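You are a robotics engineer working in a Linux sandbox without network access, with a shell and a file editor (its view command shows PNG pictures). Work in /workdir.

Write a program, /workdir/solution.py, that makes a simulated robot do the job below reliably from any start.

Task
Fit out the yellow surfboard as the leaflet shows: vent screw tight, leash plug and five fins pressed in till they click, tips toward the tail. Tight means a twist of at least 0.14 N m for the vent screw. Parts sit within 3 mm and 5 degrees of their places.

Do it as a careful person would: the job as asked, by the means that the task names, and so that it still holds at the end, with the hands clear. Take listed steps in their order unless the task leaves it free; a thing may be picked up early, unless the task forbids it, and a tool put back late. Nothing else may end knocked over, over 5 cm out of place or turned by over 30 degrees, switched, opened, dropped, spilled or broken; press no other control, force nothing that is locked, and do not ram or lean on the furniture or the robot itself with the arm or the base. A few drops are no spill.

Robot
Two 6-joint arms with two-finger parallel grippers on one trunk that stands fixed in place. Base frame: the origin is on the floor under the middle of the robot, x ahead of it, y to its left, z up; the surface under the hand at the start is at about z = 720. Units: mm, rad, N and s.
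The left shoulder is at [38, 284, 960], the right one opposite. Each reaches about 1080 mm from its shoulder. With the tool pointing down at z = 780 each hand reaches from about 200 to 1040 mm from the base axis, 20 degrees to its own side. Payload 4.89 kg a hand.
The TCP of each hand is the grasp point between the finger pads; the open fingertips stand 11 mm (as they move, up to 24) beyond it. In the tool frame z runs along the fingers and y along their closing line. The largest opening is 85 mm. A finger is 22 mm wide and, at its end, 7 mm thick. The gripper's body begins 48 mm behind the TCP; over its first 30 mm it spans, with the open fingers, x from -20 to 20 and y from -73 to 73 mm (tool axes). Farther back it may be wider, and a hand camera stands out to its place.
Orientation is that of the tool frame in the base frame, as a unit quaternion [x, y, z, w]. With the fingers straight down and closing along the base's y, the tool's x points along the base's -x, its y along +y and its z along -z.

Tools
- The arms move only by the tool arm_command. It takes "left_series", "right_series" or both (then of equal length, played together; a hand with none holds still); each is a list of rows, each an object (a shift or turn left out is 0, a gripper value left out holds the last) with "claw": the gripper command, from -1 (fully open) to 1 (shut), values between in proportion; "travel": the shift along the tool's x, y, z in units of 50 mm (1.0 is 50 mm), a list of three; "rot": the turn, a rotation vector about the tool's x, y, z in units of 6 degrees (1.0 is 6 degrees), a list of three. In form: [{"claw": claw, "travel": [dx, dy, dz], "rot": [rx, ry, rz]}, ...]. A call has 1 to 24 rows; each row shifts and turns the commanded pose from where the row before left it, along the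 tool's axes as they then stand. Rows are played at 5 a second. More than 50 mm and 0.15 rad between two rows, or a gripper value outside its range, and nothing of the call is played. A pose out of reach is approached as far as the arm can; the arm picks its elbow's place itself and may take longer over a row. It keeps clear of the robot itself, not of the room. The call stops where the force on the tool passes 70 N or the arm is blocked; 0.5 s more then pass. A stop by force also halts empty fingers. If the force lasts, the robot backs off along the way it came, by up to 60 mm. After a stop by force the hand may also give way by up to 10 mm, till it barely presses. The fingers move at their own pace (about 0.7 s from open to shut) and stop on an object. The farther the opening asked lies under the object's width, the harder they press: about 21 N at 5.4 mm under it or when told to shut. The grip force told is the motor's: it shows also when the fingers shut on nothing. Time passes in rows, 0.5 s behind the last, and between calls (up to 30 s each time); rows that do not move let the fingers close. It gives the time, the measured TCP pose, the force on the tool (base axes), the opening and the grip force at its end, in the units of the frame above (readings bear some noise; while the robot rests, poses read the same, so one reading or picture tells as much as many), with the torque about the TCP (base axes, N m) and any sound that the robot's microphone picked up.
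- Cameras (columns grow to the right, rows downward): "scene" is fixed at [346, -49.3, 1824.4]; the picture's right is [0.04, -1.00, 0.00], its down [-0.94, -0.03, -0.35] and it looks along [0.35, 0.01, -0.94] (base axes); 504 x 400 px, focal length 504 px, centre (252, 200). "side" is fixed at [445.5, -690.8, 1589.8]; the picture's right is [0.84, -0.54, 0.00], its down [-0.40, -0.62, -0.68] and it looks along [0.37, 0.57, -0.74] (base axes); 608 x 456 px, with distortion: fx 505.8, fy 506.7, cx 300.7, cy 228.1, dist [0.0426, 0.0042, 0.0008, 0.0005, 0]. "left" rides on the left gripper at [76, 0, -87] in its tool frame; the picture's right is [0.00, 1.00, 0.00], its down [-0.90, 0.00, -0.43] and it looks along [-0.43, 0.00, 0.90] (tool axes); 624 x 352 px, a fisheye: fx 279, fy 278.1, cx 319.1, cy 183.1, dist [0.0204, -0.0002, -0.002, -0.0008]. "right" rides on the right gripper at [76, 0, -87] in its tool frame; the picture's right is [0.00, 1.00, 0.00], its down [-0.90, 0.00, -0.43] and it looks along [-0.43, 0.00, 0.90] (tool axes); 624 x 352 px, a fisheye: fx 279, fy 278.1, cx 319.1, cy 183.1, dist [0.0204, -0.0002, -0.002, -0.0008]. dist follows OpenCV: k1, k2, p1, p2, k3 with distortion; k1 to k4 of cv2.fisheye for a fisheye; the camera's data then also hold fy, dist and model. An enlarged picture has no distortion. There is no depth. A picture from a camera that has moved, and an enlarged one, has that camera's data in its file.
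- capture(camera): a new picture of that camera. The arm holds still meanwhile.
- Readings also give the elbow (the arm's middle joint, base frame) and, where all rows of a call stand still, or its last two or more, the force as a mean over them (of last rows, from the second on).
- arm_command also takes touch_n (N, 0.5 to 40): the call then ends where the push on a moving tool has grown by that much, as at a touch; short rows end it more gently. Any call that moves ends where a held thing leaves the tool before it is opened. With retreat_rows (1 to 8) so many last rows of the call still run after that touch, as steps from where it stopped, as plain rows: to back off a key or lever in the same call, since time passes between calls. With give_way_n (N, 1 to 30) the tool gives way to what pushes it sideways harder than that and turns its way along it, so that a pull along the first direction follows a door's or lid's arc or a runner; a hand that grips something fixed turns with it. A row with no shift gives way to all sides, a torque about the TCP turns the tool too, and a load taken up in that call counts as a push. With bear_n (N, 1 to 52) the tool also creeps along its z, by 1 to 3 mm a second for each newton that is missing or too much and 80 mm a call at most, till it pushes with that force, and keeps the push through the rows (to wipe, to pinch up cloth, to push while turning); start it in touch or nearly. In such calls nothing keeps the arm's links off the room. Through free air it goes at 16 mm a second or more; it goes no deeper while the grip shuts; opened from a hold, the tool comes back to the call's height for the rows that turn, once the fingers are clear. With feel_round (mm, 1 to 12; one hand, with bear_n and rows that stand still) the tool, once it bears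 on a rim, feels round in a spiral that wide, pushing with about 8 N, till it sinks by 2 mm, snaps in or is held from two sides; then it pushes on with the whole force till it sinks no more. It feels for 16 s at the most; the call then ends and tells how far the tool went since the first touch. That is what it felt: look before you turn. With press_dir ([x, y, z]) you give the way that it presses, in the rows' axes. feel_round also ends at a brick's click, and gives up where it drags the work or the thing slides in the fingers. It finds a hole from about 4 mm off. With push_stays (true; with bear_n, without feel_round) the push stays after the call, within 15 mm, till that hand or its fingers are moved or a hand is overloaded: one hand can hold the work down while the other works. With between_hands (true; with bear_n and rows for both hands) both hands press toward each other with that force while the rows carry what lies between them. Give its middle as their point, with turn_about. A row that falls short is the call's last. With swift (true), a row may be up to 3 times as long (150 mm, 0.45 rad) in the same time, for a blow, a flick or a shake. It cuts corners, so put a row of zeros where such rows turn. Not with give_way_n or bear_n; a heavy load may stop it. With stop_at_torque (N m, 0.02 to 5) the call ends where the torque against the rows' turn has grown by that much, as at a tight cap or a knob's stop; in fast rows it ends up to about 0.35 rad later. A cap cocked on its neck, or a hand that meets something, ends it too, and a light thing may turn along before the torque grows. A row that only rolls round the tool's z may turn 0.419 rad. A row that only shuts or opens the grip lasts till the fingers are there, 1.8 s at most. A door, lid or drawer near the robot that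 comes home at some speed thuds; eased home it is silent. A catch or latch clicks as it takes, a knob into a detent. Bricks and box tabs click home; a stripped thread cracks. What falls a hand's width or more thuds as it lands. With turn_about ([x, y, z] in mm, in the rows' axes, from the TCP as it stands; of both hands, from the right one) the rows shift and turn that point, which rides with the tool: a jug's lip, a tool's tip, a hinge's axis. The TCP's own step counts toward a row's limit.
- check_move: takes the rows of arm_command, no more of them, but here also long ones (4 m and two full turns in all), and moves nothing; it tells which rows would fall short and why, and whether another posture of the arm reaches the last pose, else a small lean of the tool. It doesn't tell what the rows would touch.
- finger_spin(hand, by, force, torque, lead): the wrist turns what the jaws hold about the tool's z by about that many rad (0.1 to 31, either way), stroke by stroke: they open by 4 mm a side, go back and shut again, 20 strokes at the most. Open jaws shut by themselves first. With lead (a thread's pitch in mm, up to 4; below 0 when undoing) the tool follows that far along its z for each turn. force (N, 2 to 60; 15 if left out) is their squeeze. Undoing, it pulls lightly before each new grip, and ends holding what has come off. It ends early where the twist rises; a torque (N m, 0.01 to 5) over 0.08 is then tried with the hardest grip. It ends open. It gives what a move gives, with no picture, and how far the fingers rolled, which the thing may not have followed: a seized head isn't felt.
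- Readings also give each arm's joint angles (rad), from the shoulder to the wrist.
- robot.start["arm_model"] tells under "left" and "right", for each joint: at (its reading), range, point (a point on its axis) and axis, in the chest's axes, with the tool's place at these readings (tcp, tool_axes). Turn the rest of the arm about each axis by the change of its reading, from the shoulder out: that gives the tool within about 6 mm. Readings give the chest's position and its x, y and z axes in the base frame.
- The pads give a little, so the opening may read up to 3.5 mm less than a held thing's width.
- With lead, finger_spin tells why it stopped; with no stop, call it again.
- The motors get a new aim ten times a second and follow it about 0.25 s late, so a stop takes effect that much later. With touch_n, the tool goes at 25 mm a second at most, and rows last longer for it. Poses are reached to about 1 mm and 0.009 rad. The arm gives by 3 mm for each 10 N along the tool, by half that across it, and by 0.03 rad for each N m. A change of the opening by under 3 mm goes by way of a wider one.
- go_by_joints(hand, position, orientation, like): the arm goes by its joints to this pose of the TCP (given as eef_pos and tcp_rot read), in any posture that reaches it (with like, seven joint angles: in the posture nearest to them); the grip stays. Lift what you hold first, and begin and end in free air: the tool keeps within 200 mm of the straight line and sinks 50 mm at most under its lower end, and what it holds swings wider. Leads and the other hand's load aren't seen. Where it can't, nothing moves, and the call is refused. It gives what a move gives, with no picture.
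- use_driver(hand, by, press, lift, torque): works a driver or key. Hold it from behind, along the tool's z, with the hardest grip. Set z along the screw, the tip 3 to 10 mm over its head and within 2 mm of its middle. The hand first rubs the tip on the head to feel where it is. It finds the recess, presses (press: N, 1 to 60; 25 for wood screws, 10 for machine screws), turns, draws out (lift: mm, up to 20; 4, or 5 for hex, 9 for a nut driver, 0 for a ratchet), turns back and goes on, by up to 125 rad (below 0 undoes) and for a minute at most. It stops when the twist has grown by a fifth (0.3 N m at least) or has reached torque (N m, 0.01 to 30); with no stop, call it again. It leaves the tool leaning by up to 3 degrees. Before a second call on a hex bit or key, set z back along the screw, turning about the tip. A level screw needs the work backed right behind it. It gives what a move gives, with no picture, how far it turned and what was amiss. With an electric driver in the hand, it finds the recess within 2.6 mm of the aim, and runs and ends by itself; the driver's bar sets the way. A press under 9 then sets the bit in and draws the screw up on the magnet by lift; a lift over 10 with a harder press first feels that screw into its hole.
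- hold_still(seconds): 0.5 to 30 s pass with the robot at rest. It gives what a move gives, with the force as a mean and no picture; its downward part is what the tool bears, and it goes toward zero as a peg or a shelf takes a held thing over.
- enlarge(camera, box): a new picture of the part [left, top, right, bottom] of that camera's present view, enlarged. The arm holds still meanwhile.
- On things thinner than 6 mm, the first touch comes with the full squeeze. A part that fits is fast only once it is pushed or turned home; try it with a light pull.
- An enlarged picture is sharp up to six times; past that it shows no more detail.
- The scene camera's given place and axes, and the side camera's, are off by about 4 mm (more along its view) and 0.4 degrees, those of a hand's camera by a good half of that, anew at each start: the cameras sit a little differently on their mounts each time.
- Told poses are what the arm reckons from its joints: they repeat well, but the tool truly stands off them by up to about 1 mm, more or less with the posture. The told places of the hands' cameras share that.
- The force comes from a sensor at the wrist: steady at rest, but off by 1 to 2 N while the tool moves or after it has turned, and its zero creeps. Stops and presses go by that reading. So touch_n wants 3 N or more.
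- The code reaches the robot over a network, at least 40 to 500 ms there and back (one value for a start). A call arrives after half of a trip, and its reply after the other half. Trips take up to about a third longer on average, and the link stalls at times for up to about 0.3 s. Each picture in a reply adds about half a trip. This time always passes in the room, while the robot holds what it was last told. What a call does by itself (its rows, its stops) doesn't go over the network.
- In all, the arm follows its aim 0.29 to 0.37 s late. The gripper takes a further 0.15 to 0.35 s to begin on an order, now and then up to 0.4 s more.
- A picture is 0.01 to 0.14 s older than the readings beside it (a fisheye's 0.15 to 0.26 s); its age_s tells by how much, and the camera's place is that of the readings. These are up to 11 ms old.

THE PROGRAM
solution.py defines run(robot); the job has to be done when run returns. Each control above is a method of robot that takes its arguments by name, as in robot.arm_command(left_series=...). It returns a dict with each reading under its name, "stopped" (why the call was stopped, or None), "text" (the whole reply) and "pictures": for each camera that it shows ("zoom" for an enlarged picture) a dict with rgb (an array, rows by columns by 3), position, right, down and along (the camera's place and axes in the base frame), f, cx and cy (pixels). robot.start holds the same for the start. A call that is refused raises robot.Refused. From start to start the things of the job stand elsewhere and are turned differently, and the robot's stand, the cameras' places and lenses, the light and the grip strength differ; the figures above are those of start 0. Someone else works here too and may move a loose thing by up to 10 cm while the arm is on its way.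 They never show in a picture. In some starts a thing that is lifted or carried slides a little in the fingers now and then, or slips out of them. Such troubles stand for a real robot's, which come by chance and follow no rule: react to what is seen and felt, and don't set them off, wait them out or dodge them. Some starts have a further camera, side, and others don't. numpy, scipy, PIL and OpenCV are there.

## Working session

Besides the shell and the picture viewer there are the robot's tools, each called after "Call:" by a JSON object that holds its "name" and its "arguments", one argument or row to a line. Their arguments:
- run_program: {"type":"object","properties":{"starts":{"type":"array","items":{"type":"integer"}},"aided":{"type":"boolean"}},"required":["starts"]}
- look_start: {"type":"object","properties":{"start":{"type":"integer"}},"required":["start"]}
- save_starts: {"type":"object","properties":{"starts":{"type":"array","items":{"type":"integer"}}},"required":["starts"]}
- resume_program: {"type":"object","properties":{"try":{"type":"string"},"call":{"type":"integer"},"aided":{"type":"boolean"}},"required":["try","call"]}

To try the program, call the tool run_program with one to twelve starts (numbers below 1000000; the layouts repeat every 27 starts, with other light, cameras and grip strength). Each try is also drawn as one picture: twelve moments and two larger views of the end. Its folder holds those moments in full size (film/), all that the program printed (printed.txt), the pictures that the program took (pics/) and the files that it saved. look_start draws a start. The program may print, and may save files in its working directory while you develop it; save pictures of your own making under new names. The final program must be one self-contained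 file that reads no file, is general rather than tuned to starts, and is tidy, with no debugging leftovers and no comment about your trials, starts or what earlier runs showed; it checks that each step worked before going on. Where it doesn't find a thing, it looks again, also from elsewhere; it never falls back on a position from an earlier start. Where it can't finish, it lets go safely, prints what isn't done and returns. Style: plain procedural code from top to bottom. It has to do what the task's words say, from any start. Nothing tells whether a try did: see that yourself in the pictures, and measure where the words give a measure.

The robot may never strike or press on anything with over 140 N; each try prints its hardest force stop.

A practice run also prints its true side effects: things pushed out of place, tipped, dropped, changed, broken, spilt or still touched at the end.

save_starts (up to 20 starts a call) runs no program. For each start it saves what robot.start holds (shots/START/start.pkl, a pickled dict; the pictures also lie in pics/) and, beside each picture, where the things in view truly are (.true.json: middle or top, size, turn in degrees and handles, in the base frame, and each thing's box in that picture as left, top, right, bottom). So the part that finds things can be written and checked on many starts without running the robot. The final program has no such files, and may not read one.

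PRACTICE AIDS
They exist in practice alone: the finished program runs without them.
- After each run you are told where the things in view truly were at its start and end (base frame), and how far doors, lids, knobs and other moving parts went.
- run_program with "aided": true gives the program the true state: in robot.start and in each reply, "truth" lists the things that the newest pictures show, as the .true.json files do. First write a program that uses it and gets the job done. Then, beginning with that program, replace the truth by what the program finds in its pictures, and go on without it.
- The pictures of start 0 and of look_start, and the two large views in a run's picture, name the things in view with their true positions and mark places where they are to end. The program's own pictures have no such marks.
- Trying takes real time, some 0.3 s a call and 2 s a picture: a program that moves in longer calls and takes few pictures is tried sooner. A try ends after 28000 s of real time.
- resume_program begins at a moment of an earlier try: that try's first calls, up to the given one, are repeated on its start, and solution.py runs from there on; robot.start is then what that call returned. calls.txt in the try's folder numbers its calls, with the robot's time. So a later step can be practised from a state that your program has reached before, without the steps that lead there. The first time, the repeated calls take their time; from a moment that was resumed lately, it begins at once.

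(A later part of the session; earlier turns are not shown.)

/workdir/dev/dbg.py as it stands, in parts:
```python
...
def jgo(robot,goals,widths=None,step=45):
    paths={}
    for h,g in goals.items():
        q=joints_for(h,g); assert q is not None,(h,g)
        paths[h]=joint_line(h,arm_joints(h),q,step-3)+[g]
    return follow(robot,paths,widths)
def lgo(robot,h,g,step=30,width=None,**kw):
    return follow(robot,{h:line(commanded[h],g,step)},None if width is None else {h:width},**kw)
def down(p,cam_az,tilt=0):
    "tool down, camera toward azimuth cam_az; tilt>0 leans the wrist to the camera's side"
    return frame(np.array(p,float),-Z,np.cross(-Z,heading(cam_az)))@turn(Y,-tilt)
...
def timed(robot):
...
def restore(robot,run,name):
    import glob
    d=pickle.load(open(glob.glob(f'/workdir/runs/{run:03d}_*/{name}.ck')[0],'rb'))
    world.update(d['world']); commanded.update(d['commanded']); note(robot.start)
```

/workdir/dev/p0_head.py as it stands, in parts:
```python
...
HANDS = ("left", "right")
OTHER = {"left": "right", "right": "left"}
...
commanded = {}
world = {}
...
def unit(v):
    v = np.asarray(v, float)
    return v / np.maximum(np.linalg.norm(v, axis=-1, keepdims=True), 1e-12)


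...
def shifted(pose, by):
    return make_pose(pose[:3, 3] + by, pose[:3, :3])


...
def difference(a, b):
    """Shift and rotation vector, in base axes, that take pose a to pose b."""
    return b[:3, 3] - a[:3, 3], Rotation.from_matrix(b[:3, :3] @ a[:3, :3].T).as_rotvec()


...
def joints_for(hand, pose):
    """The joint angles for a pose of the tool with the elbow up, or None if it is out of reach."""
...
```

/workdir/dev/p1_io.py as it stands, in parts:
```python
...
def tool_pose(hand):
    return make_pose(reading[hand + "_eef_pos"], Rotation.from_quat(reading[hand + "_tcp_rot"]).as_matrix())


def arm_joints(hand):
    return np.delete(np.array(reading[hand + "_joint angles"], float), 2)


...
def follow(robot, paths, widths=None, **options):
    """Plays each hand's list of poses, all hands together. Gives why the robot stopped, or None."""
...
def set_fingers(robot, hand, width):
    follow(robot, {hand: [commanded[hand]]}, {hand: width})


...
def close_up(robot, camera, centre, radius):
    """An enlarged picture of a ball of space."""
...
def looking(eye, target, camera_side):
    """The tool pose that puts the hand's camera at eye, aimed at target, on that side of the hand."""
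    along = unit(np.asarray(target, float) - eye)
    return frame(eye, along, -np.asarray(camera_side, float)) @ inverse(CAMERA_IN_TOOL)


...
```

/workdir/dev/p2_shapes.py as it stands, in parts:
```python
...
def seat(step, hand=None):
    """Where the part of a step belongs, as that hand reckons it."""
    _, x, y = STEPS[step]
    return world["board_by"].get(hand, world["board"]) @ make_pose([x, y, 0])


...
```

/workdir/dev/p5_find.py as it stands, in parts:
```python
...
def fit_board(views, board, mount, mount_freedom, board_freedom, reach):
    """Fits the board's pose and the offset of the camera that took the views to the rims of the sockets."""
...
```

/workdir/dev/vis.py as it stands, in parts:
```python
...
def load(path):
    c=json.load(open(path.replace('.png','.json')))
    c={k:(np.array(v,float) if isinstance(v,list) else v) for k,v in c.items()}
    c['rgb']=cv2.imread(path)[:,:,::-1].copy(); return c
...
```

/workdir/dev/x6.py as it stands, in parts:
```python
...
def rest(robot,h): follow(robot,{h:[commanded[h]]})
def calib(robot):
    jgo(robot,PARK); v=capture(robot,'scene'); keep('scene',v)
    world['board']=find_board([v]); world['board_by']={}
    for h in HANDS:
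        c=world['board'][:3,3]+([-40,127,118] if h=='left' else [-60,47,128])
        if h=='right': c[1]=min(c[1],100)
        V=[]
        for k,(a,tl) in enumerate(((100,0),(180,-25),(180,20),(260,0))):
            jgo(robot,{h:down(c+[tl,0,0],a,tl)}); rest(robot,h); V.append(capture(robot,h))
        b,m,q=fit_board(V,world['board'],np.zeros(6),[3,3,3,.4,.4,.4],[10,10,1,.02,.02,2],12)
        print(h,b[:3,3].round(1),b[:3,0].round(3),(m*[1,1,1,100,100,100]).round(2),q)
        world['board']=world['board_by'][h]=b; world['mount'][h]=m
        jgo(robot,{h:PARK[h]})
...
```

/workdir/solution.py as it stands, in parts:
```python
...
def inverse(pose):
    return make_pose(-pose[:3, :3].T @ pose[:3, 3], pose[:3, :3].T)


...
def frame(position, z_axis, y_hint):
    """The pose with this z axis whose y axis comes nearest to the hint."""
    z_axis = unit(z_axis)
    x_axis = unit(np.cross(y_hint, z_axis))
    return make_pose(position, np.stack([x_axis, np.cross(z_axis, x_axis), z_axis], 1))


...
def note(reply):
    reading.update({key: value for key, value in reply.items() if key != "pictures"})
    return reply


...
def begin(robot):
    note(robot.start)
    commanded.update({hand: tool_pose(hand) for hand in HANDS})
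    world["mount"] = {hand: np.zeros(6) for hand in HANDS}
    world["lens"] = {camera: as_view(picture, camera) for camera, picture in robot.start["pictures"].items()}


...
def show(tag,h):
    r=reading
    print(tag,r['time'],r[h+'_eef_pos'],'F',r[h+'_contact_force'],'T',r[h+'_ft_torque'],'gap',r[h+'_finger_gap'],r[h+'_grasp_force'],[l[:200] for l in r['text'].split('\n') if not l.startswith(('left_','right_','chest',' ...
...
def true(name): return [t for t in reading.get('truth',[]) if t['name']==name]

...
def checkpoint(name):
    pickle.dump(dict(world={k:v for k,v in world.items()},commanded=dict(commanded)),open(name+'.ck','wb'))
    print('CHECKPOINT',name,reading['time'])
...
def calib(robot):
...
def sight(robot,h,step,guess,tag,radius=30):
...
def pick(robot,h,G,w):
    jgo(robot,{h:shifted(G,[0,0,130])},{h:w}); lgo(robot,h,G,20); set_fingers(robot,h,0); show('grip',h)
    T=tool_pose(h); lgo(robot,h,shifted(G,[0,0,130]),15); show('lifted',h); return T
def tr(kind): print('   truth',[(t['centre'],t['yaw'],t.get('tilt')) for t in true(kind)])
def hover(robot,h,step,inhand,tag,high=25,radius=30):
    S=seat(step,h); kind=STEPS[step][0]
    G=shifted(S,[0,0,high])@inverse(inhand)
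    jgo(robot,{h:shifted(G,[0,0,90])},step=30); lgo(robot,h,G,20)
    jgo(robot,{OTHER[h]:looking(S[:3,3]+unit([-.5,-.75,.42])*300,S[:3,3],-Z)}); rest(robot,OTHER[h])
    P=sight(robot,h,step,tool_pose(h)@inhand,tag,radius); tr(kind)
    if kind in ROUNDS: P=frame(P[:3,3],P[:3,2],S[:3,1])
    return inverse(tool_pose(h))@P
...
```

Call:
{"name": "run_program", "arguments": {
  "starts": [5],
  "aided": true
}}

```text
start 5: the program ran to its end; ended at 102 s after 55 calls; force stops 1, the hardest at 70 N; side effects: none; picture: runs/010_start5/film.png
truly, at the start (base frame, mm): large fin middle [894.0, 1.0, 786.0], turned -92.0 degrees; large fin middle [844.0, 3.0, 786.0], turned -92.0 degrees; medium fin middle [794.0, 5.0, 777.0], turned -92.0 degrees; medium fin middle [744.0, 7.0, 777.0], turned -92.0 degrees; small fin middle [694.0, 10.0, 765.0], turned -92.0 degrees; leash plug middle [636.0, -203.0, 732.0], turned 81.0 degrees; vent screw middle [627.0, 68.0, 732.0], turned 122.0 degrees
truly, at the end (base frame, mm): large fin middle [894.0, 1.0, 786.0], turned -92.0 degrees; large fin middle [844.0, 3.0, 786.0], turned -92.0 degrees; medium fin middle [794.0, 5.0, 777.0], turned -92.0 degrees; medium fin middle [744.0, 7.0, 777.0], turned -92.0 degrees; small fin middle [694.0, 10.0, 765.0], turned -92.0 degrees; leash plug middle [636.0, -203.0, 732.0], turned 81.0 degrees; vent screw middle [627.0, 68.0, 732.0], turned 122.0 degrees; fin holder middle [793.0, -15.0, 731.0], turned -92.0 degrees
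0.11] 0.8877445932028837
right [731.  131.5 782.1] [ 0. -1. -0.] [ 0.51  0.2   0.7   0.65  0.14 -0.12] 0.9182692307692307
CHECKPOINT cal 58.1
grip 67.4 [627.6, 65.7, 769.6] F [-1.4, 0.4, -0.4] T [-0.03, -0.19, 0.04] gap 0.0 32.9 ['stops so far: 1, the hardest at 70 N']
lifted 69.9 [627.1, 68.2, 887.2] F [-1.8, 1.0, -0.5] T [-0.14, -0.25, 0.03] gap 0.0 32.4 ['stops so far: 1, the hardest at 70 N']
   reg left [-0.36  0.08] 1.0
   reg right [-0.47  0.69] 1.0
   sight screw off seat [-0.75  1.56 20.75] [ 0.1 -0.1  0.2] vs guess [0. 0. 0.] (np.float64(0.0), 62)
   truth [([627.0, 68.0, 732.0], 122.0, 0)]
   settled [ 0.33 -1.11  0.05]
CHECKPOINT screw_hover 91.6
   reg left [-0.39  0.02] 1.0
   reg right [-0.65  0.71] 1.0
   sight screw2 off seat [-0.18  1.14 13.95] [ 0.  -0.2 -0. ] vs guess [0. 0. 0.] (np.float64(0.0), 62)
touch 95.5 [731.2, 372.5, 821.1] F [0.7, 0.2, 0.3] T [-0.03, 0.11, 0.01] gap 0.0 31.8 ['stops so far: 1, the hardest at 70 N']
part z [0.12238235 1.03715185 0.34762285]
   reg left [0. 0.] 0.0
   reg right [0. 0.] 0.0
   sight screw3 off seat [0.12 1.04 0.35] [ 0.  -0.2 -0. ] vs guess [0. 0. 0.] (np.float64(0.0), 61)
   truth [([627.0, 68.0, 732.0], 122.0, 0)]
CHECKPOINT screw_touch 95.5
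spin 98.8 [731.2, 372.5, 821.3] F [0.6, -0.4, 0.4] T [0.06, 0.11, 0.0] gap 0.0 32.3 ['stops so far: 1, the hardest at 70 N', 'fingers rolled: 0.0', 'strokes: 0', 'stopped: the jaws are shut, and hold nothing']
time: 98.8
left_eef_pos: [731.2, 372.5, 821.3]
left_tcp_rot: [0.253, 0.967, 0.013, 0.002]
left_contact_force: [0.6, -0.4, 0.4]
left_mean force: [0.53, -0.14, 0.37]
left_ft_torque: [0.06, 0.11, 0.0]
left_finger_gap: 0.0
left_grasp_force: 32.3
left_joint angles: [-0.122, 0.627, 0.0, 1.611, 2.25, 1.593, -0.634]
left_elbow: [308.0, 442.9, 1304.0]
right_eef_pos: [641.7, 240.3, 890.0]
right_tcp_rot: [-0.443, 0.83, 0.159, 0.3]
right_contact_force: [-2.0, 0.3, 1.7]
right_mean force: [-1.91, 0.16, 1.74]
right_ft_torque: [-0.15, -0.1, -0.15]
right_finger_gap: 85.1
right_grasp_force: 0.0
right_joint angles: [0.635, 0.843, 0.0, 1.351, 2.857, 1.354, -0.269]
right_elbow: [310.9, -226.0, 1242.9]
chest posi
   reg left [0. 0.] 0.0
   reg right [0. 0.] 0.0
   sight screw40 off seat [0.12 1.04 0.55] [ 0.  -0.2 -0. ] vs guess [0. 0. 0.] (np.float64(0.0), 60)
   truth [([627.0, 68.0, 732.0], 122.0, 0)]
122.82539486885071 {'arm_command': [37, 85.12155222892761], 'capture': [9, 14.896666049957275], 'enlarge': [8, 15.558980226516724], 'finger_spin': [1, 2.600040912628174]}
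```

```bash
cd /workdir; sed -n 22,56p runs/010_start5/calls.txt | cut -c1-260; head -3 runs/010_start5/printed.txt
```

```text
22 42.0 s capture
23 44.7 s arm_command
24 45.7 s arm_command
25 45.9 s capture
26 49.5 s arm_command
27 50.6 s arm_command
28 50.9 s capture
29 57.0 s arm_command
30 58.1 s arm_command
31 62.8 s arm_command
32 65.4 s arm_command
33 67.4 s arm_command
34 69.9 s arm_command
35 73.6 s arm_command
36 75.4 s arm_command
37 81.3 s arm_command
38 83.3 s arm_command
39 84.5 s arm_command
40 84.7 s enlarge
41 85.1 s enlarge
42 86.5 s arm_command
43 87.7 s arm_command
44 89.0 s arm_command
45 90.4 s arm_command
46 91.6 s arm_command
47 91.9 s enlarge
48 92.3 s enlarge
49 95.5 s arm_command
50 95.7 s enlarge
51 96.1 s enlarge
52 98.8 s finger_spin
53 99.0 s enlarge
54 99.4 s enlarge
55 101.5 s arm_command
left [731.3 133.5 782.1] [ 0. -1. -0.] [ 1.62  1.02  4.16  0.36 -0.24 -0.11] 0.8877445932028837
right [731.  131.5 782.1] [ 0. -1. -0.] [ 0.51  0.2   0.7   0.65  0.14 -0.12] 0.9182692307692307
CHECKPOINT cal 58.1
```

View /workdir/runs/010_start5/film.png

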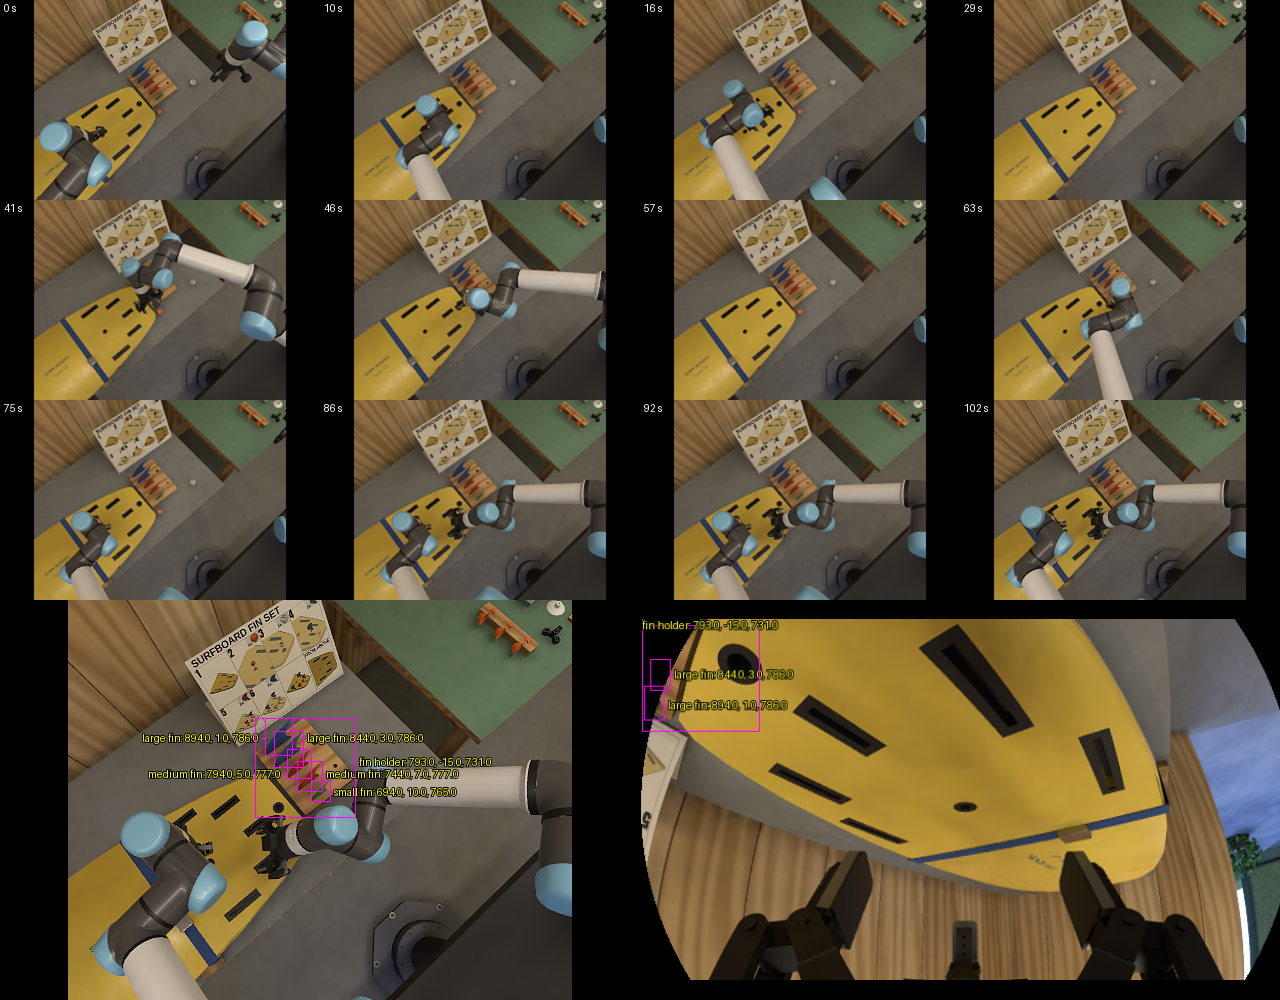

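```bash
cd /workdir; cat > dev/e7.py <<'E'
def run(robot):
    t0=time.time(); robot=timed(robot); restore(robot,10,'cal')
    h='left'; G=down([731,371,870],150)
    jgo(robot,{h:G})
    def rep(tag):
        s,t=difference(commanded[h],tool_pose(h)); print(tag,s.round(1),(t*1000).round(0),((arm_joints(h)-joints_for(h,commanded[h]))*1000).round(1))
    rep('arrive')
    for k in range(3): rest(robot,h); rep('rest')
    for d in [(0,.3,0)]*8+[(0,-.3,0)]*8+[(0,0,-2)]*6+[(0,0,2)]*3+[(1,0,0)]*4+[(0,0,-10),(0,0,10)]*2:
        follow(robot,{h:[shifted(commanded[h],d)]}); rep(d)
    for k in range(4):
        lgo(robot,h,shifted(commanded[h],[0,0,-6]),2,touch_n=5); rep('touchmode')
    print(time.time()-t0,robot.T)
    print(robot.check_move(left_series=[{'travel':[0,0,-1]}]))
E
dev/mk dbg x6 e7
```

```text
790 solution.py
```

Call:
{"name": "resume_program", "arguments": {
  "try": "010_start5",
  "call": 30,
  "aided": true
}}

```text
start 5: the program ran to its end; ended at 107 s after 42 calls; force stops 0; side effects: none; picture: runs/011_start5/film.png
truly, at the start (base frame, mm): large fin middle [894.0, 1.0, 786.0], turned -92.0 degrees; large fin middle [844.0, 3.0, 786.0], turned -92.0 degrees; medium fin middle [794.0, 5.0, 777.0], turned -92.0 degrees; medium fin middle [744.0, 7.0, 777.0], turned -92.0 degrees; small fin middle [694.0, 10.0, 765.0], turned -92.0 degrees; leash plug middle [636.0, -203.0, 732.0], turned 81.0 degrees; vent screw middle [627.0, 68.0, 732.0], turned 122.0 degrees
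truly, at the end (base frame, mm): large fin middle [894.0, 1.0, 786.0], turned -92.0 degrees; large fin middle [844.0, 3.0, 786.0], turned -92.0 degrees; medium fin middle [794.0, 5.0, 777.0], turned -92.0 degrees; medium fin middle [744.0, 7.0, 777.0], turned -92.0 degrees; small fin middle [694.0, 10.0, 765.0], turned -92.0 degrees; leash plug middle [636.0, -203.0, 732.0], turned 81.0 degrees; vent screw middle [627.0, 68.0, 732.0], turned 122.0 degrees; wind scoop middle [651.0, -799.0, 775.0], turned 90.0 degrees; fin holder middle [793.0, -15.0, 731.0], turned -92.0 degrees; wind scoop middle [726.0, -799.0, 775.0], turned 90.0 degrees
) [-0.4  0.3 -0.1] [-1. -2. -0.] [-1.4 -3.2  2.8  3.5 -1.8 -1.8]
(1, 0, 0) [-0.7 -0.4  0. ] [-1. -2. -0.] [ 0.4 -3.2  5.2  2.9 -1.8  0. ]
(1, 0, 0) [-0.5 -0.5  0.2] [-1. -2. -0.] [ 0.2 -2.3  2.6  3.3 -1.8 -0.2]
(1, 0, 0) [ 0.1 -0.2  0.2] [-1. -2. -0.] [ 0.  -0.3  1.   2.8 -1.8 -0.4]
(1, 0, 0) [0.  0.1 0.4] [-1. -2. -0.] [-0.2 -0.3  1.5  2.2 -1.8 -0.6]
(0, 0, -10) [ 0.3 -0.3  0. ] [-1. -2. -0.] [-0.2 -1.1  1.   3.9 -1.8 -0.6]
(0, 0, 10) [ 0.  -0.1  0.2] [-1. -2. -0.] [-0.2 -0.3  2.5  2.2 -1.8 -0.6]
(0, 0, -10) [ 0.  -0.1  0.4] [-1. -2. -0.] [-0.2 -1.1  1.   1.9 -1.8 -0.6]
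(0, 0, 10) [-0.2 -0.2  0.2] [-1. -2. -0.] [-0.2 -0.3  2.5  4.2 -1.8 -0.6]
touchmode [ 0.  -0.4  0.5] [-3. -3. -0.] [-0.2 -0.9  3.3  3.4 -1.8 -0.6]
touchmode [-0.1 -0.2  0.3] [-1. -2. -0.] [-0.2 -1.7  1.4  2.7 -1.8 -0.6]
touchmode [-0.2 -0.2  0. ] [-1. -2. -0.] [-0.2 -1.7  1.7  4.  -1.8 -0.6]
touchmode [ 0.  -0.2  0.2] [-3. -3. -0.] [-0.2 -0.7  1.2  3.4 -1.8 -0.6]
43.318323612213135 {'arm_command': [41, 43.219359159469604]}
{'stopped': None, 'text': 'every row is in reach', 'every row is in reach': '', 'truth': [{'name': 'large fin', 'centre': [894.0, 1.0, 786.0], 'size': [112.0, 7.0, 116.0], 'yaw': -92.0, 'tilt': 0, 'foot_top_z': [728.0, 844.0]}, {'name': 'large fin', 'centre': [844.0, 3.0, 786.0], 'size': [112.0, 7.0, 116.0], 'yaw': -92.0, 'tilt': 0, 'foot_top_z': [728.0, 844.0]}, {'name': 'medium fin', 'centre': [794.0, 5.0, 777.0], 'size': [92.0, 7.0, 99.0], 'yaw': -92.0, 'tilt': 0, 'foot_top_z': [728.0, 827.0]}, {'name': 'medium fin', 'centre': [744.0, 7.0, 777.0], 'size': [92.0, 7.0, 99.0], 'yaw': -92.0, 'tilt': 0, 'foot_top_z': [728.0, 827.0]}, {'name': 'small fin', 'centre': [694.0, 10.0, 765.0], 'size': [70.0, 7.0, 74.0], 'yaw': -92.0, 'tilt': 0, 'foot_top_z': [728.0, 802.0]}, {'name': 'leash plug', 'centre': [636.0, -203.0, 732.0], 'size': [32.0, 32.0, 25.0], 'yaw': 81.0, 'tilt': 0, 'foot_top_z': [720.0, 745.0]}, {'name': 'vent screw', 'centre': [627.0, 68.0, 732.0], 'size': [28.0, 27.0, 25.0], 'yaw': 122.0, 'tilt': 0, 'foot_top_z': [720.0, 745.0]}, {'name': 'wind scoop', 'centre': [651.0, -799.0, 775.0], 'size': [74.0, 26.0, 43.0], 'yaw': 90.0, 'tilt': 3, 'foot_top_z': [751.0, 798.0]}, {'name': 'fin holder', 'centre': [793.0, -15.0, 731.0], 'size': [190.0, 250.0, 22.0], 'yaw': -92.0, 'tilt': 0, 'foot_top_z': [720.0, 742.0]}, {'name': 'wind scoop', 'centre': [726.0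, -799.0, 775.0], 'size': [74.0, 26.0, 43.0], 'yaw': 90.0, 'tilt': 3, 'foot_top_z': [751.0, 798.0]}], 'pictures': {}}
```

```bash
cd /workdir; cat runs/011*/printed.txt | cut -c1-600 | head -30
```

```text
arrive [-0.3 -0.3 -0.2] [-1. -2. -2.] [ 0.6 -0.7  3.1  2.5  0.2 -1.8]
rest [-0.4  0.   0.1] [-1. -2. -0.] [ 0.6 -2.7  3.1  4.5 -1.8 -1.8]
rest [-0.4  0.   0.1] [-1. -2. -2.] [ 0.6 -2.7  3.1  4.5 -1.8 -1.8]
rest [-0.4  0.   0.1] [-1. -2. -2.] [ 0.6 -2.7  3.1  4.5 -1.8 -1.8]
(0, 0.3, 0) [-0.4 -0.3  0.1] [-1. -2. -0.] [ 1.1 -2.6  3.   4.4 -1.8 -1.3]
(0, 0.3, 0) [-0.4 -0.5  0.1] [-1. -2. -0.] [ 1.5 -2.6  3.   4.4 -1.8 -0.9]
(0, 0.3, 0) [-0.4 -0.9  0.1] [-1. -2. -2.] [ 2.  -2.5  2.9  4.4 -1.8 -0.4]
(0, 0.3, 0) [-0.6  0.2 -0.2] [-1. -2. -0.] [-1.6 -2.5  4.8  4.3 -1.8 -1. ]
(0, 0.3, 0) [-0.6 -0.1 -0.2] [-1. -2. -0.] [-1.1 -2.5  4.8  4.3 -1.8 -0.5]
(0, 0.3, 0) [-0.6 -0.4 -0.2] [-1. -2. -0.] [-0.7 -2.4  4.7  4.3 -1.8 -0.1]
(0, 0.3, 0) [ 0.1  0.2 -0.1] [-1. -2. -0.] [-0.2 -0.4  2.6  4.2 -1.8 -1.6]
(0, 0.3, 0) [ 0.1 -0.2  0. ] [-1. -2. -0.] [ 0.2 -0.3  2.5  4.2 -1.8 -1.2]
(0, -0.3, 0) [0.1 0.1 0. ] [-1. -2. -0.] [-0.2 -0.4  2.6  4.2 -1.8 -1.6]
(0, -0.3, 0) [0.1 0.4 0. ] [-1. -2. -0.] [-0.7 -0.4  2.7  4.3 -1.8 -2.1]
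(0, -0.3, 0) [-0.6 -0.2  0. ] [-1. -2. -0.] [-1.1 -2.5  4.8  4.3 -1.8 -0.5]
(0, -0.3, 0) [-0.6  0.1 -0.1] [-1. -2. -0.] [-1.6 -2.5  4.8  4.3 -1.8 -1. ]
(0, -0.3, 0) [-0.6  0.4 -0.1] [-1. -2. -0.] [-2.  -2.5  4.9  4.4 -1.8 -1.4]
(0, -0.3, 0) [-0.5 -0.5 -0.2] [-1. -2. -0.] [ 1.5 -2.6  3.   4.4 -1.8 -0.9]
(0, -0.3, 0) [-0.5  0.1 -0.1] [-1. -2. -0.] [-0.9 -2.6  3.   4.4 -1.8 -1.3]
(0, -0.3, 0) [-0.5  0.4 -0.1] [-1. -2. -0.] [-1.4 -2.7  3.1  4.5 -1.8 -1.8]
(0, 0, -2) [-0.5  0.4  0.1] [-1. -2. -0.] [-1.4 -1.2  3.3  3.1 -1.8 -1.8]
(0, 0, -2) [-0.7  0.3  0. ] [-1. -2. -0.] [-1.4 -2.7  4.5  4.8 -1.8 -1.8]
(0, 0, -2) [-0.5  0.3 -0.2] [-1. -2. -0.] [-1.4 -1.2  2.8  3.5 -1.8 -1.8]
(0, 0, -2) [-0.5  0.4  0.4] [-1. -2. -0.] [-1.4 -1.8  3.   4.2 -1.8 -1.8]
(0, 0, -2) [-0.6  0.4  0. ] [-1. -2. -0.] [-1.4 -3.3  3.3  4.  -1.8 -1.8]
(0, 0, -2) [-0.4  0.3  0. ] [-1. -2. -0.] [-1.4 -1.9  3.6  4.7 -1.8 -1.8]
(0, 0, 2) [-0.5  0.2  0.1] [-1. -2. -0.] [-1.4 -1.3  3.3  4.  -1.8 -1.8]
(0, 0, 2) [-0.5  0.3  0.2] [-1. -2. -0.] [-1.4 -1.8  3.   4.2 -1.8 -1.8]
(0, 0, 2) [-0.4  0.3 -0.1] [-1. -2. -0.] [-1.4 -3.2  2.8  3.5 -1.8 -1.8]
(1, 0, 0) [-0.7 -0.4  0. ] [-1. -2. -0.] [ 0.4 -3.2  5.2  2.9 -1.8  0. ]
```

```bash
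cd /workdir; cat > dev/e7.py <<'E'
def run(robot):
    t0=time.time(); robot=timed(robot); restore(robot,10,'cal')
    h='left'; G=down([731,371,850],150)
    jgo(robot,{h:G},{h:85}); rest(robot,h); S=seat(0,h)
    def rep(tag):
        s,t=difference(G,tool_pose(h)); v=close_up(robot,h,S[:3,3],20)
        b,m,q=fit_board([v],world['board_by'][h],world['mount'][h],[1e-3]*6,[3,3,1e-3,1e-3,1e-3,1e-3],2)
        off=b[:3,3]-world['board_by'][h][:3,3]
        print(tag,'cmd',(commanded[h]-G)[:2,3].round(1),'read',s.round(1),'board seen off',off[:2].round(2),'q',arm_joints(h))
    rep('arrive')
    for d in [(0,.3,0)]*7+[(.3,0,0)]*6:
        follow(robot,{h:[shifted(commanded[h],d)]*2}); rep(d)
    print(time.time()-t0,robot.T)
E
dev/mk dbg x6 e7
```

```text
789 solution.py
```

Call:
{"name": "resume_program", "arguments": {
  "try": "010_start5",
  "call": 30
}}

```text
start 5: the program ran to its end; ended at 86 s after 29 calls; force stops 0; side effects: none; picture: runs/012_start5/film.png
truly, at the start (base frame, mm): large fin middle [894.0, 1.0, 786.0], turned -92.0 degrees; large fin middle [844.0, 3.0, 786.0], turned -92.0 degrees; medium fin middle [794.0, 5.0, 777.0], turned -92.0 degrees; medium fin middle [744.0, 7.0, 777.0], turned -92.0 degrees; small fin middle [694.0, 10.0, 765.0], turned -92.0 degrees; leash plug middle [636.0, -203.0, 732.0], turned 81.0 degrees; vent screw middle [627.0, 68.0, 732.0], turned 122.0 degrees
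truly, at the end (base frame, mm): large fin middle [894.0, 1.0, 786.0], turned -92.0 degrees; large fin middle [844.0, 3.0, 786.0], turned -92.0 degrees; medium fin middle [794.0, 5.0, 777.0], turned -92.0 degrees; medium fin middle [744.0, 7.0, 777.0], turned -92.0 degrees; small fin middle [694.0, 10.0, 765.0], turned -92.0 degrees; leash plug middle [636.0, -203.0, 732.0], turned 81.0 degrees; vent screw middle [627.0, 68.0, 732.0], turned 122.0 degrees; wind scoop middle [651.0, -799.0, 775.0], turned 90.0 degrees; fin holder middle [793.0, -15.0, 731.0], turned -92.0 degrees; wind scoop middle [726.0, -799.0, 775.0], turned 90.0 degrees
arrive cmd [0. 0.] read [-0.7 -0.1  0.2] board seen off [-0.33  0.36] q [-0.127  0.586  1.587  2.175  1.569 -0.653]
(0, 0.3, 0) cmd [0.  0.3] read [0.1 0.5 0. ] board seen off [-0.26  0.14] q [-0.129  0.588  1.585  2.173  1.569 -0.653]
(0, 0.3, 0) cmd [0.  0.6] read [0.1 0.5 0. ] board seen off [-0.28  0.16] q [-0.129  0.588  1.585  2.173  1.569 -0.653]
(0, 0.3, 0) cmd [0.  0.9] read [-0.8  1.3  0. ] board seen off [-0.08  0.08] q [-0.129  0.586  1.588  2.175  1.569 -0.654]
(0, 0.3, 0) cmd [0.  1.2] read [-0.8  1.3 -0.1] board seen off [-0.1   0.11] q [-0.129  0.586  1.588  2.175  1.569 -0.654]
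(0, 0.3, 0) cmd [0.  1.5] read [-0.1  2.2  0.1] board seen off [-0.37  0.23] q [-0.131  0.586  1.585  2.173  1.569 -0.656]
(0, 0.3, 0) cmd [0.  1.8] read [-0.1  2.1  0.1] board seen off [-0.35  0.26] q [-0.131  0.586  1.585  2.173  1.569 -0.654]
(0, 0.3, 0) cmd [0.  2.1] read [-0.1  2.1  0.1] board seen off [-0.35  0.25] q [-0.131  0.586  1.585  2.173  1.569 -0.656]
(0.3, 0, 0) cmd [0.3 2.1] read [-0.1  2.1  0.1] board seen off [-0.34  0.25] q [-0.131  0.586  1.585  2.173  1.569 -0.656]
(0.3, 0, 0) cmd [0.6 2.1] read [-0.1  2.1  0.1] board seen off [-0.35  0.25] q [-0.131  0.586  1.585  2.173  1.569 -0.654]
(0.3, 0, 0) cmd [0.9 2.1] read [0.3 2.9 0.1] board seen off [-0.39  0.28] q [-0.133  0.588  1.583  2.173  1.569 -0.656]
(0.3, 0, 0) cmd [1.2 2.1] read [1.3 2.  0.1] board seen off [-0.37  0.3 ] q [-0.131  0.59   1.581  2.171  1.569 -0.654]
(0.3, 0, 0) cmd [1.5 2.1] read [1.3 2.  0.1] board seen off [-0.39  0.27] q [-0.131  0.59   1.581  2.171  1.569 -0.654]
(0.3, 0, 0) cmd [1.8 2.1] read [1.3 2.  0.1] board seen off [-0.38  0.27] q [-0.131  0.59   1.581  2.171  1.569 -0.654]
38.47030997276306 {'arm_command': [15, 16.8106689453125], 'enlarge': [14, 20.17001748085022]}
```

```bash
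cd /workdir; cat runs/012*/printed.txt | cut -c1-200 | head -4
```

```text
arrive cmd [0. 0.] read [-0.7 -0.1  0.2] board seen off [-0.33  0.36] q [-0.127  0.586  1.587  2.175  1.569 -0.653]
(0, 0.3, 0) cmd [0.  0.3] read [0.1 0.5 0. ] board seen off [-0.26  0.14] q [-0.129  0.588  1.585  2.173  1.569 -0.653]
(0, 0.3, 0) cmd [0.  0.6] read [0.1 0.5 0. ] board seen off [-0.28  0.16] q [-0.129  0.588  1.585  2.173  1.569 -0.653]
(0, 0.3, 0) cmd [0.  0.9] read [-0.8  1.3  0. ] board seen off [-0.08  0.08] q [-0.129  0.586  1.588  2.175  1.569 -0.654]
```

```bash
cd /workdir
cat > dev/e6.py <<'E'
def run(robot):
    t0=time.time(); robot=timed(robot); begin(robot)
    sc=true('vent screw')[0]['centre']
    calib(robot); checkpoint('cal')
    h='left'; S=seat(0,h)
    G=down([sc[0],sc[1],757],150); T=pick(robot,h,G,50)
    part=frame([T[0,3],T[1,3],731],Z,S[:3,1]); inhand=inverse(T)@part
    inhand=hover(robot,h,0,inhand,'screw',20)
    G=shifted(S,[0,0,14])@inverse(inhand); lgo(robot,h,G,10); checkpoint('screw_hover')
    lgo(robot,h,shifted(commanded[h],[0,0,-14]),1.5,touch_n=5); show('touch',h)
    print('part z',(tool_pose(h)@inhand)[:3,3]-S[:3,3])
    sight(robot,h,0,tool_pose(h)@inhand,'screw3'); tr('vent screw'); checkpoint('screw_touch')
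    for k in range(3):
        r=note(robot.finger_spin(hand=h,by=20,lead=1.5,torque=.2)); commanded[h]=tool_pose(h); show('spin',h)
        sight(robot,h,0,tool_pose(h)@inhand,f'screw4{k}'); tr('vent screw')
        if r['stopped']: break
    lgo(robot,h,shifted(commanded[h],[0,0,100]),20)
    print(time.time()-t0,robot.T)
E
dev/mk dbg x6 e6
```

```text
794 solution.py
```

Call:
{"name": "run_program", "arguments": {
  "starts": [18],
  "aided": true
}}

```text
start 18: the program crashed; ended at 34 s after 18 calls; force stops 0; side effects: none; picture: runs/013_start18/film.png
truly, at the start (base frame, mm): large fin middle [963.0, -157.0, 786.0], turned -110.0 degrees; large fin middle [916.0, -139.0, 786.0], turned -110.0 degrees; medium fin middle [870.0, -121.0, 777.0], turned -110.0 degrees; medium fin middle [823.0, -104.0, 777.0], turned -110.0 degrees; small fin middle [776.0, -85.0, 765.0], turned -110.0 degrees; leash plug middle [590.0, 32.0, 732.0], turned -9.0 degrees; vent screw middle [609.0, -133.0, 732.0], turned 142.0 degrees; fin holder middle [862.0, -140.0, 731.0], turned -110.0 degrees
truly, at the end (base frame, mm): large fin middle [963.0, -157.0, 786.0], turned -110.0 degrees; large fin middle [916.0, -139.0, 786.0], turned -110.0 degrees; medium fin middle [870.0, -121.0, 777.0], turned -110.0 degrees; medium fin middle [823.0, -104.0, 777.0], turned -110.0 degrees; small fin middle [776.0, -85.0, 765.0], turned -110.0 degrees; leash plug middle [590.0, 32.0, 732.0], turned -9.0 degrees; vent screw middle [609.0, -133.0, 732.0], turned 142.0 degrees; fin holder middle [862.0, -140.0, 731.0], turned -110.0 degrees
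left [781.   31.2 783. ] [ 0.001 -1.     0.   ] [-2.24 -0.2   3.74 -0.17 -0.03 -0.06] 0.8919346336320506
Traceback (most recent call last):
  File "solution.py", line 780, in run
    calib(robot); checkpoint('cal')
    ~~~~~^^^^^^^
  File "solution.py", line 738, in calib
    jgo(robot,{h:down(c+[tl,0,0],a,tl)}); rest(robot,h); V.append(capture(robot,h))
    ~~~^^^^^^^^^^^^^^^^^^^^^^^^^^^^^^^^^
  File "solution.py", line 698, in jgo
    q=joints_for(h,g); assert q is not None,(h,g)
                              ^^^^^^^^^^^^^
AssertionError: ('right', array([[-9.06307787e-01,  1.22464680e-16, -4.22618262e-01,
         6.95954513e+02],
       [ 1.10990693e-16,  1.00000000e+00,  5.17558102e-17,
         7.81846373e+01],
       [ 4.22618262e-01,  0.00000000e+00, -9.06307787e-01,
         9.10995508e+02],
       [ 0.00000000e+00,  0.00000000e+00,  0.00000000e+00,
         1.00000000e+00]]))
```

```bash
cd /workdir; sed -i "s/if h=='right': c\[1\]=min(c\[1\],100)/if h=='right': c[:2]=(660,min(c[1],30))/" dev/x6.py; dev/mk dbg x6 e6; python3 - <<'E'
import pickle
d=pickle.load(open('/workdir/shots/0/start.pkl','rb'))
m=d['arm_model']['left']
print({k:(v if k!='joints' else [(j['range']) for j in v]) for k,v in m.items()} if isinstance(m,dict) else m)
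E
```

```text
794 solution.py
{'at': [0.16127, 0.34383, 0.0, 1.44618, 1.78984, 1.57062, 0.16144], 'range': [[-2.96706, 2.96706], [-1.65806, 1.95477], [0.0, 0.0], [0.03491, 2.86234], [-1.15192, 4.76475], [-2.96706, 2.96706], [-3.05433, 3.05433]], 'point': [[60.0, 420.0, 0.0], [37.8, 283.8, 0.0], [37.8, 283.8, 0.0], [200.3, 390.1, 400.1], [577.9, 328.6, 314.9], [557.5, 203.3, 314.9], [656.2, 187.2, 214.9]], 'axis': [[0.0, 0.0, -1.0], [0.1607, 0.987, 0.0], [0.0, 0.0, 0.0], [0.1607, 0.987, 0.0], [-0.1607, -0.987, 0.0], [0.987, -0.1607, 0.0], [0.0, 0.0001, 1.0]], 'slides': [False, False, False, False, False, False, False], 'tcp': [656.2, 187.2, 72.9], 'tool_axes': [[-1.0, -0.0002, 0.0], [-0.0002, 1.0, -0.0001], [0.0, -0.0001, -1.0]]}
```

Call:
{"name": "run_program", "arguments": {
  "starts": [18],
  "aided": true
}}

```text
start 18: the program ran to its end; ended at 89 s after 48 calls; force stops 0; side effects: none; picture: runs/014_start18/film.png
truly, at the start (base frame, mm): large fin middle [963.0, -157.0, 786.0], turned -110.0 degrees; large fin middle [916.0, -139.0, 786.0], turned -110.0 degrees; medium fin middle [870.0, -121.0, 777.0], turned -110.0 degrees; medium fin middle [823.0, -104.0, 777.0], turned -110.0 degrees; small fin middle [776.0, -85.0, 765.0], turned -110.0 degrees; leash plug middle [590.0, 32.0, 732.0], turned -9.0 degrees; vent screw middle [609.0, -133.0, 732.0], turned 142.0 degrees; fin holder middle [862.0, -140.0, 731.0], turned -110.0 degrees
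truly, at the end (base frame, mm): large fin middle [963.0, -157.0, 786.0], turned -110.0 degrees; large fin middle [916.0, -139.0, 786.0], turned -110.0 degrees; medium fin middle [870.0, -121.0, 777.0], turned -110.0 degrees; medium fin middle [823.0, -104.0, 777.0], turned -110.0 degrees; small fin middle [776.0, -85.0, 765.0], turned -110.0 degrees; leash plug middle [590.0, 32.0, 732.0], turned -9.0 degrees; vent screw middle [737.0, 88.0, 795.0], turned 160.0 degrees; fin holder middle [862.0, -140.0, 731.0], turned -110.0 degrees
left [780.9  31.1 782.3] [ 0. -1.  0.] [-2.08 -0.6   4.28 -0.21 -0.09  0.  ] 0.8904761904761904
right [780.1  31.1 781.3] [ 0.001 -1.     0.   ] [-0.64 -0.93  3.52 -0.26 -0.16 -0.29] 0.842998585572843
CHECKPOINT cal 52.2
grip 62.5 [610.2, -133.2, 756.0] F [0.4, 0.5, -0.4] T [-0.06, 0.05, 0.01] gap 27.7 32.8 []
lifted 65.1 [610.0, -133.0, 885.8] F [0.3, 0.8, -2.3] T [-0.09, 0.03, -0.02] gap 27.7 33.0 []
   reg left [-0.05 -0.42] 0.98
   reg right [-0.79 -0.61] 1.0
   sight screw off seat [-0.86 -2.47 19.63] [-0.1  0.  -0. ] vs guess [0. 0. 0.] (np.float64(0.0), 54)
   truth [([737.0, 88.0, 795.0], 160.0, 0)]
CHECKPOINT screw_hover 80.3
touch 83.0 [780.3, 266.9, 806.3] F [0.3, 1.0, 0.4] T [-0.14, 0.05, 0.0] gap 0.0 24.8 []
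part z [-0.54947898 -2.21852846 -0.97304381]
   reg left [-0.26 -0.66] 1.0
   reg right [0. 0.] 0.0
   sight screw3 off seat [-0.55 -2.22 -0.97] [ 0.  0. -0.] vs guess [0. 0. 0.] (np.float64(0.0), 53)
   truth [([737.0, 88.0, 795.0], 160.0, 0)]
CHECKPOINT screw_touch 83.0
spin 86.0 [780.2, 266.9, 806.3] F [0.6, 1.1, 0.0] T [-0.16, 0.1, 0.0] gap 0.0 24.7 ['fingers rolled: 0.0', 'strokes: 0', 'stopped: the jaws are shut, and hold nothing']
   reg left [-0.18 -0.67] 1.0
   reg right [0. 0.] 0.0
   sight screw40 off seat [-0.65 -2.22 -0.97] [ 0.  0. -0.] vs guess [0. 0. 0.] (np.float64(0.0), 53)
   truth [([737.0, 88.0, 795.0], 160.0, 0)]
103.6263906955719 {'arm_command': [32, 75.13654351234436], 'capture': [9, 14.031485557556152], 'enlarge': [6, 9.235201835632324], 'finger_spin': [1, 2.037141799926758]}
```

```bash
cd /workdir; sed -n 29,41p runs/014_start18/calls.txt | cut -c1-260; ls runs/014_start18/film runs/014_start18/
```

```text
29 57.8 s arm_command
30 58.7 s arm_command
31 61.0 s arm_command
32 62.5 s arm_command
33 65.1 s arm_command
34 68.9 s arm_command
35 70.9 s arm_command
36 76.6 s arm_command
37 77.6 s arm_command
38 78.6 s arm_command
39 78.7 s enlarge
40 79.0 s enlarge
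41 80.3 s arm_command
runs/014_start18/:
cal.ck
calls.txt
film
film.png
pics
printed.txt
scene.pkl
screw3left.pkl
screw3right.pkl
screw40left.pkl
screw40right.pkl
screw_hover.ck
screw_touch.ck
screwleft.pkl
screwright.pkl
solution.py

runs/014_start18/film:
00_0s.png
01_3s.png
02_15s.png
03_22s.png
04_33s.png
05_38s.png
06_52s.png
07_58s.png
08_71s.png
09_77s.png
10_89s.png
11_89s.png
```

View /workdir/runs/014_start18/film.png

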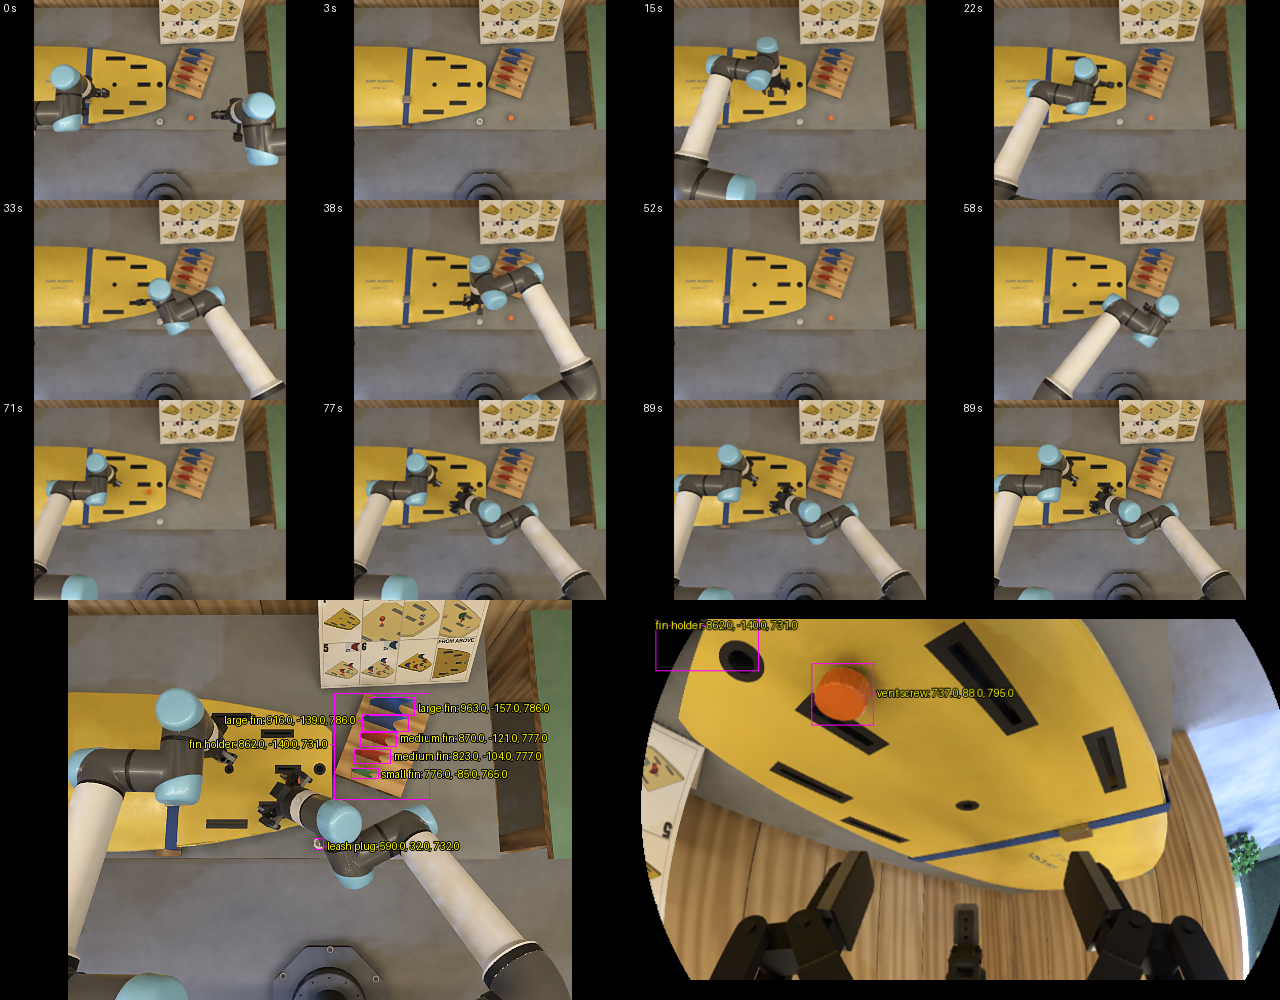

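```bash
cd /workdir; cat >> dev/x6.py <<'E'
def resync(robot,run,name):
    restore(robot,run,name); commanded.update({h:tool_pose(h) for h in HANDS})
E
cat > dev/e7.py <<'E'
def run(robot):
    t0=time.time(); robot=timed(robot); resync(robot,14,'cal')
    h='left'; S=seat(0,h)
    lgo(robot,h,shifted(commanded[h],[0,0,60]))
    G=down([737,88,819.5],150); jgo(robot,{h:shifted(G,[0,0,50])},{h:50}); lgo(robot,h,G,20); set_fingers(robot,h,0); show('grip',h)
    T=tool_pose(h); lgo(robot,h,shifted(G,[0,0,20]),15); show('lifted',h)
    part=frame([T[0,3],T[1,3],793.3],Z,S[:3,1]); inhand=inverse(T)@part
    G=shifted(S,[0,0,20])@inverse(inhand); lgo(robot,h,G,20); show('carried',h)
    jgo(robot,{OTHER[h]:looking(S[:3,3]+unit([-.5,-.75,.42])*300,S[:3,3],-Z)}); rest(robot,OTHER[h])
    P=sight(robot,h,0,tool_pose(h)@inhand,'screw'); tr('vent screw')
    inhand=inverse(tool_pose(h))@frame(P[:3,3],P[:3,2],S[:3,1])
    G=shifted(S,[0,0,14])@inverse(inhand); lgo(robot,h,G,10); checkpoint('screw_hover')
    lgo(robot,h,shifted(commanded[h],[0,0,-14]),1.5,touch_n=5); show('touch',h)
    print('part z',(tool_pose(h)@inhand)[:3,3]-S[:3,3])
    sight(robot,h,0,tool_pose(h)@inhand,'screw3'); tr('vent screw'); checkpoint('screw_touch')
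    for k in range(3):
        r=note(robot.finger_spin(hand=h,by=20,lead=1.5,torque=.2)); commanded[h]=tool_pose(h); show('spin',h)
        sight(robot,h,0,tool_pose(h)@inhand,f'screw4{k}'); tr('vent screw')
        if r['stopped']: break
    lgo(robot,h,shifted(commanded[h],[0,0,100]),20)
    print(time.time()-t0,robot.T)
E
dev/mk dbg x6 e7
```

```text
799 solution.py
```

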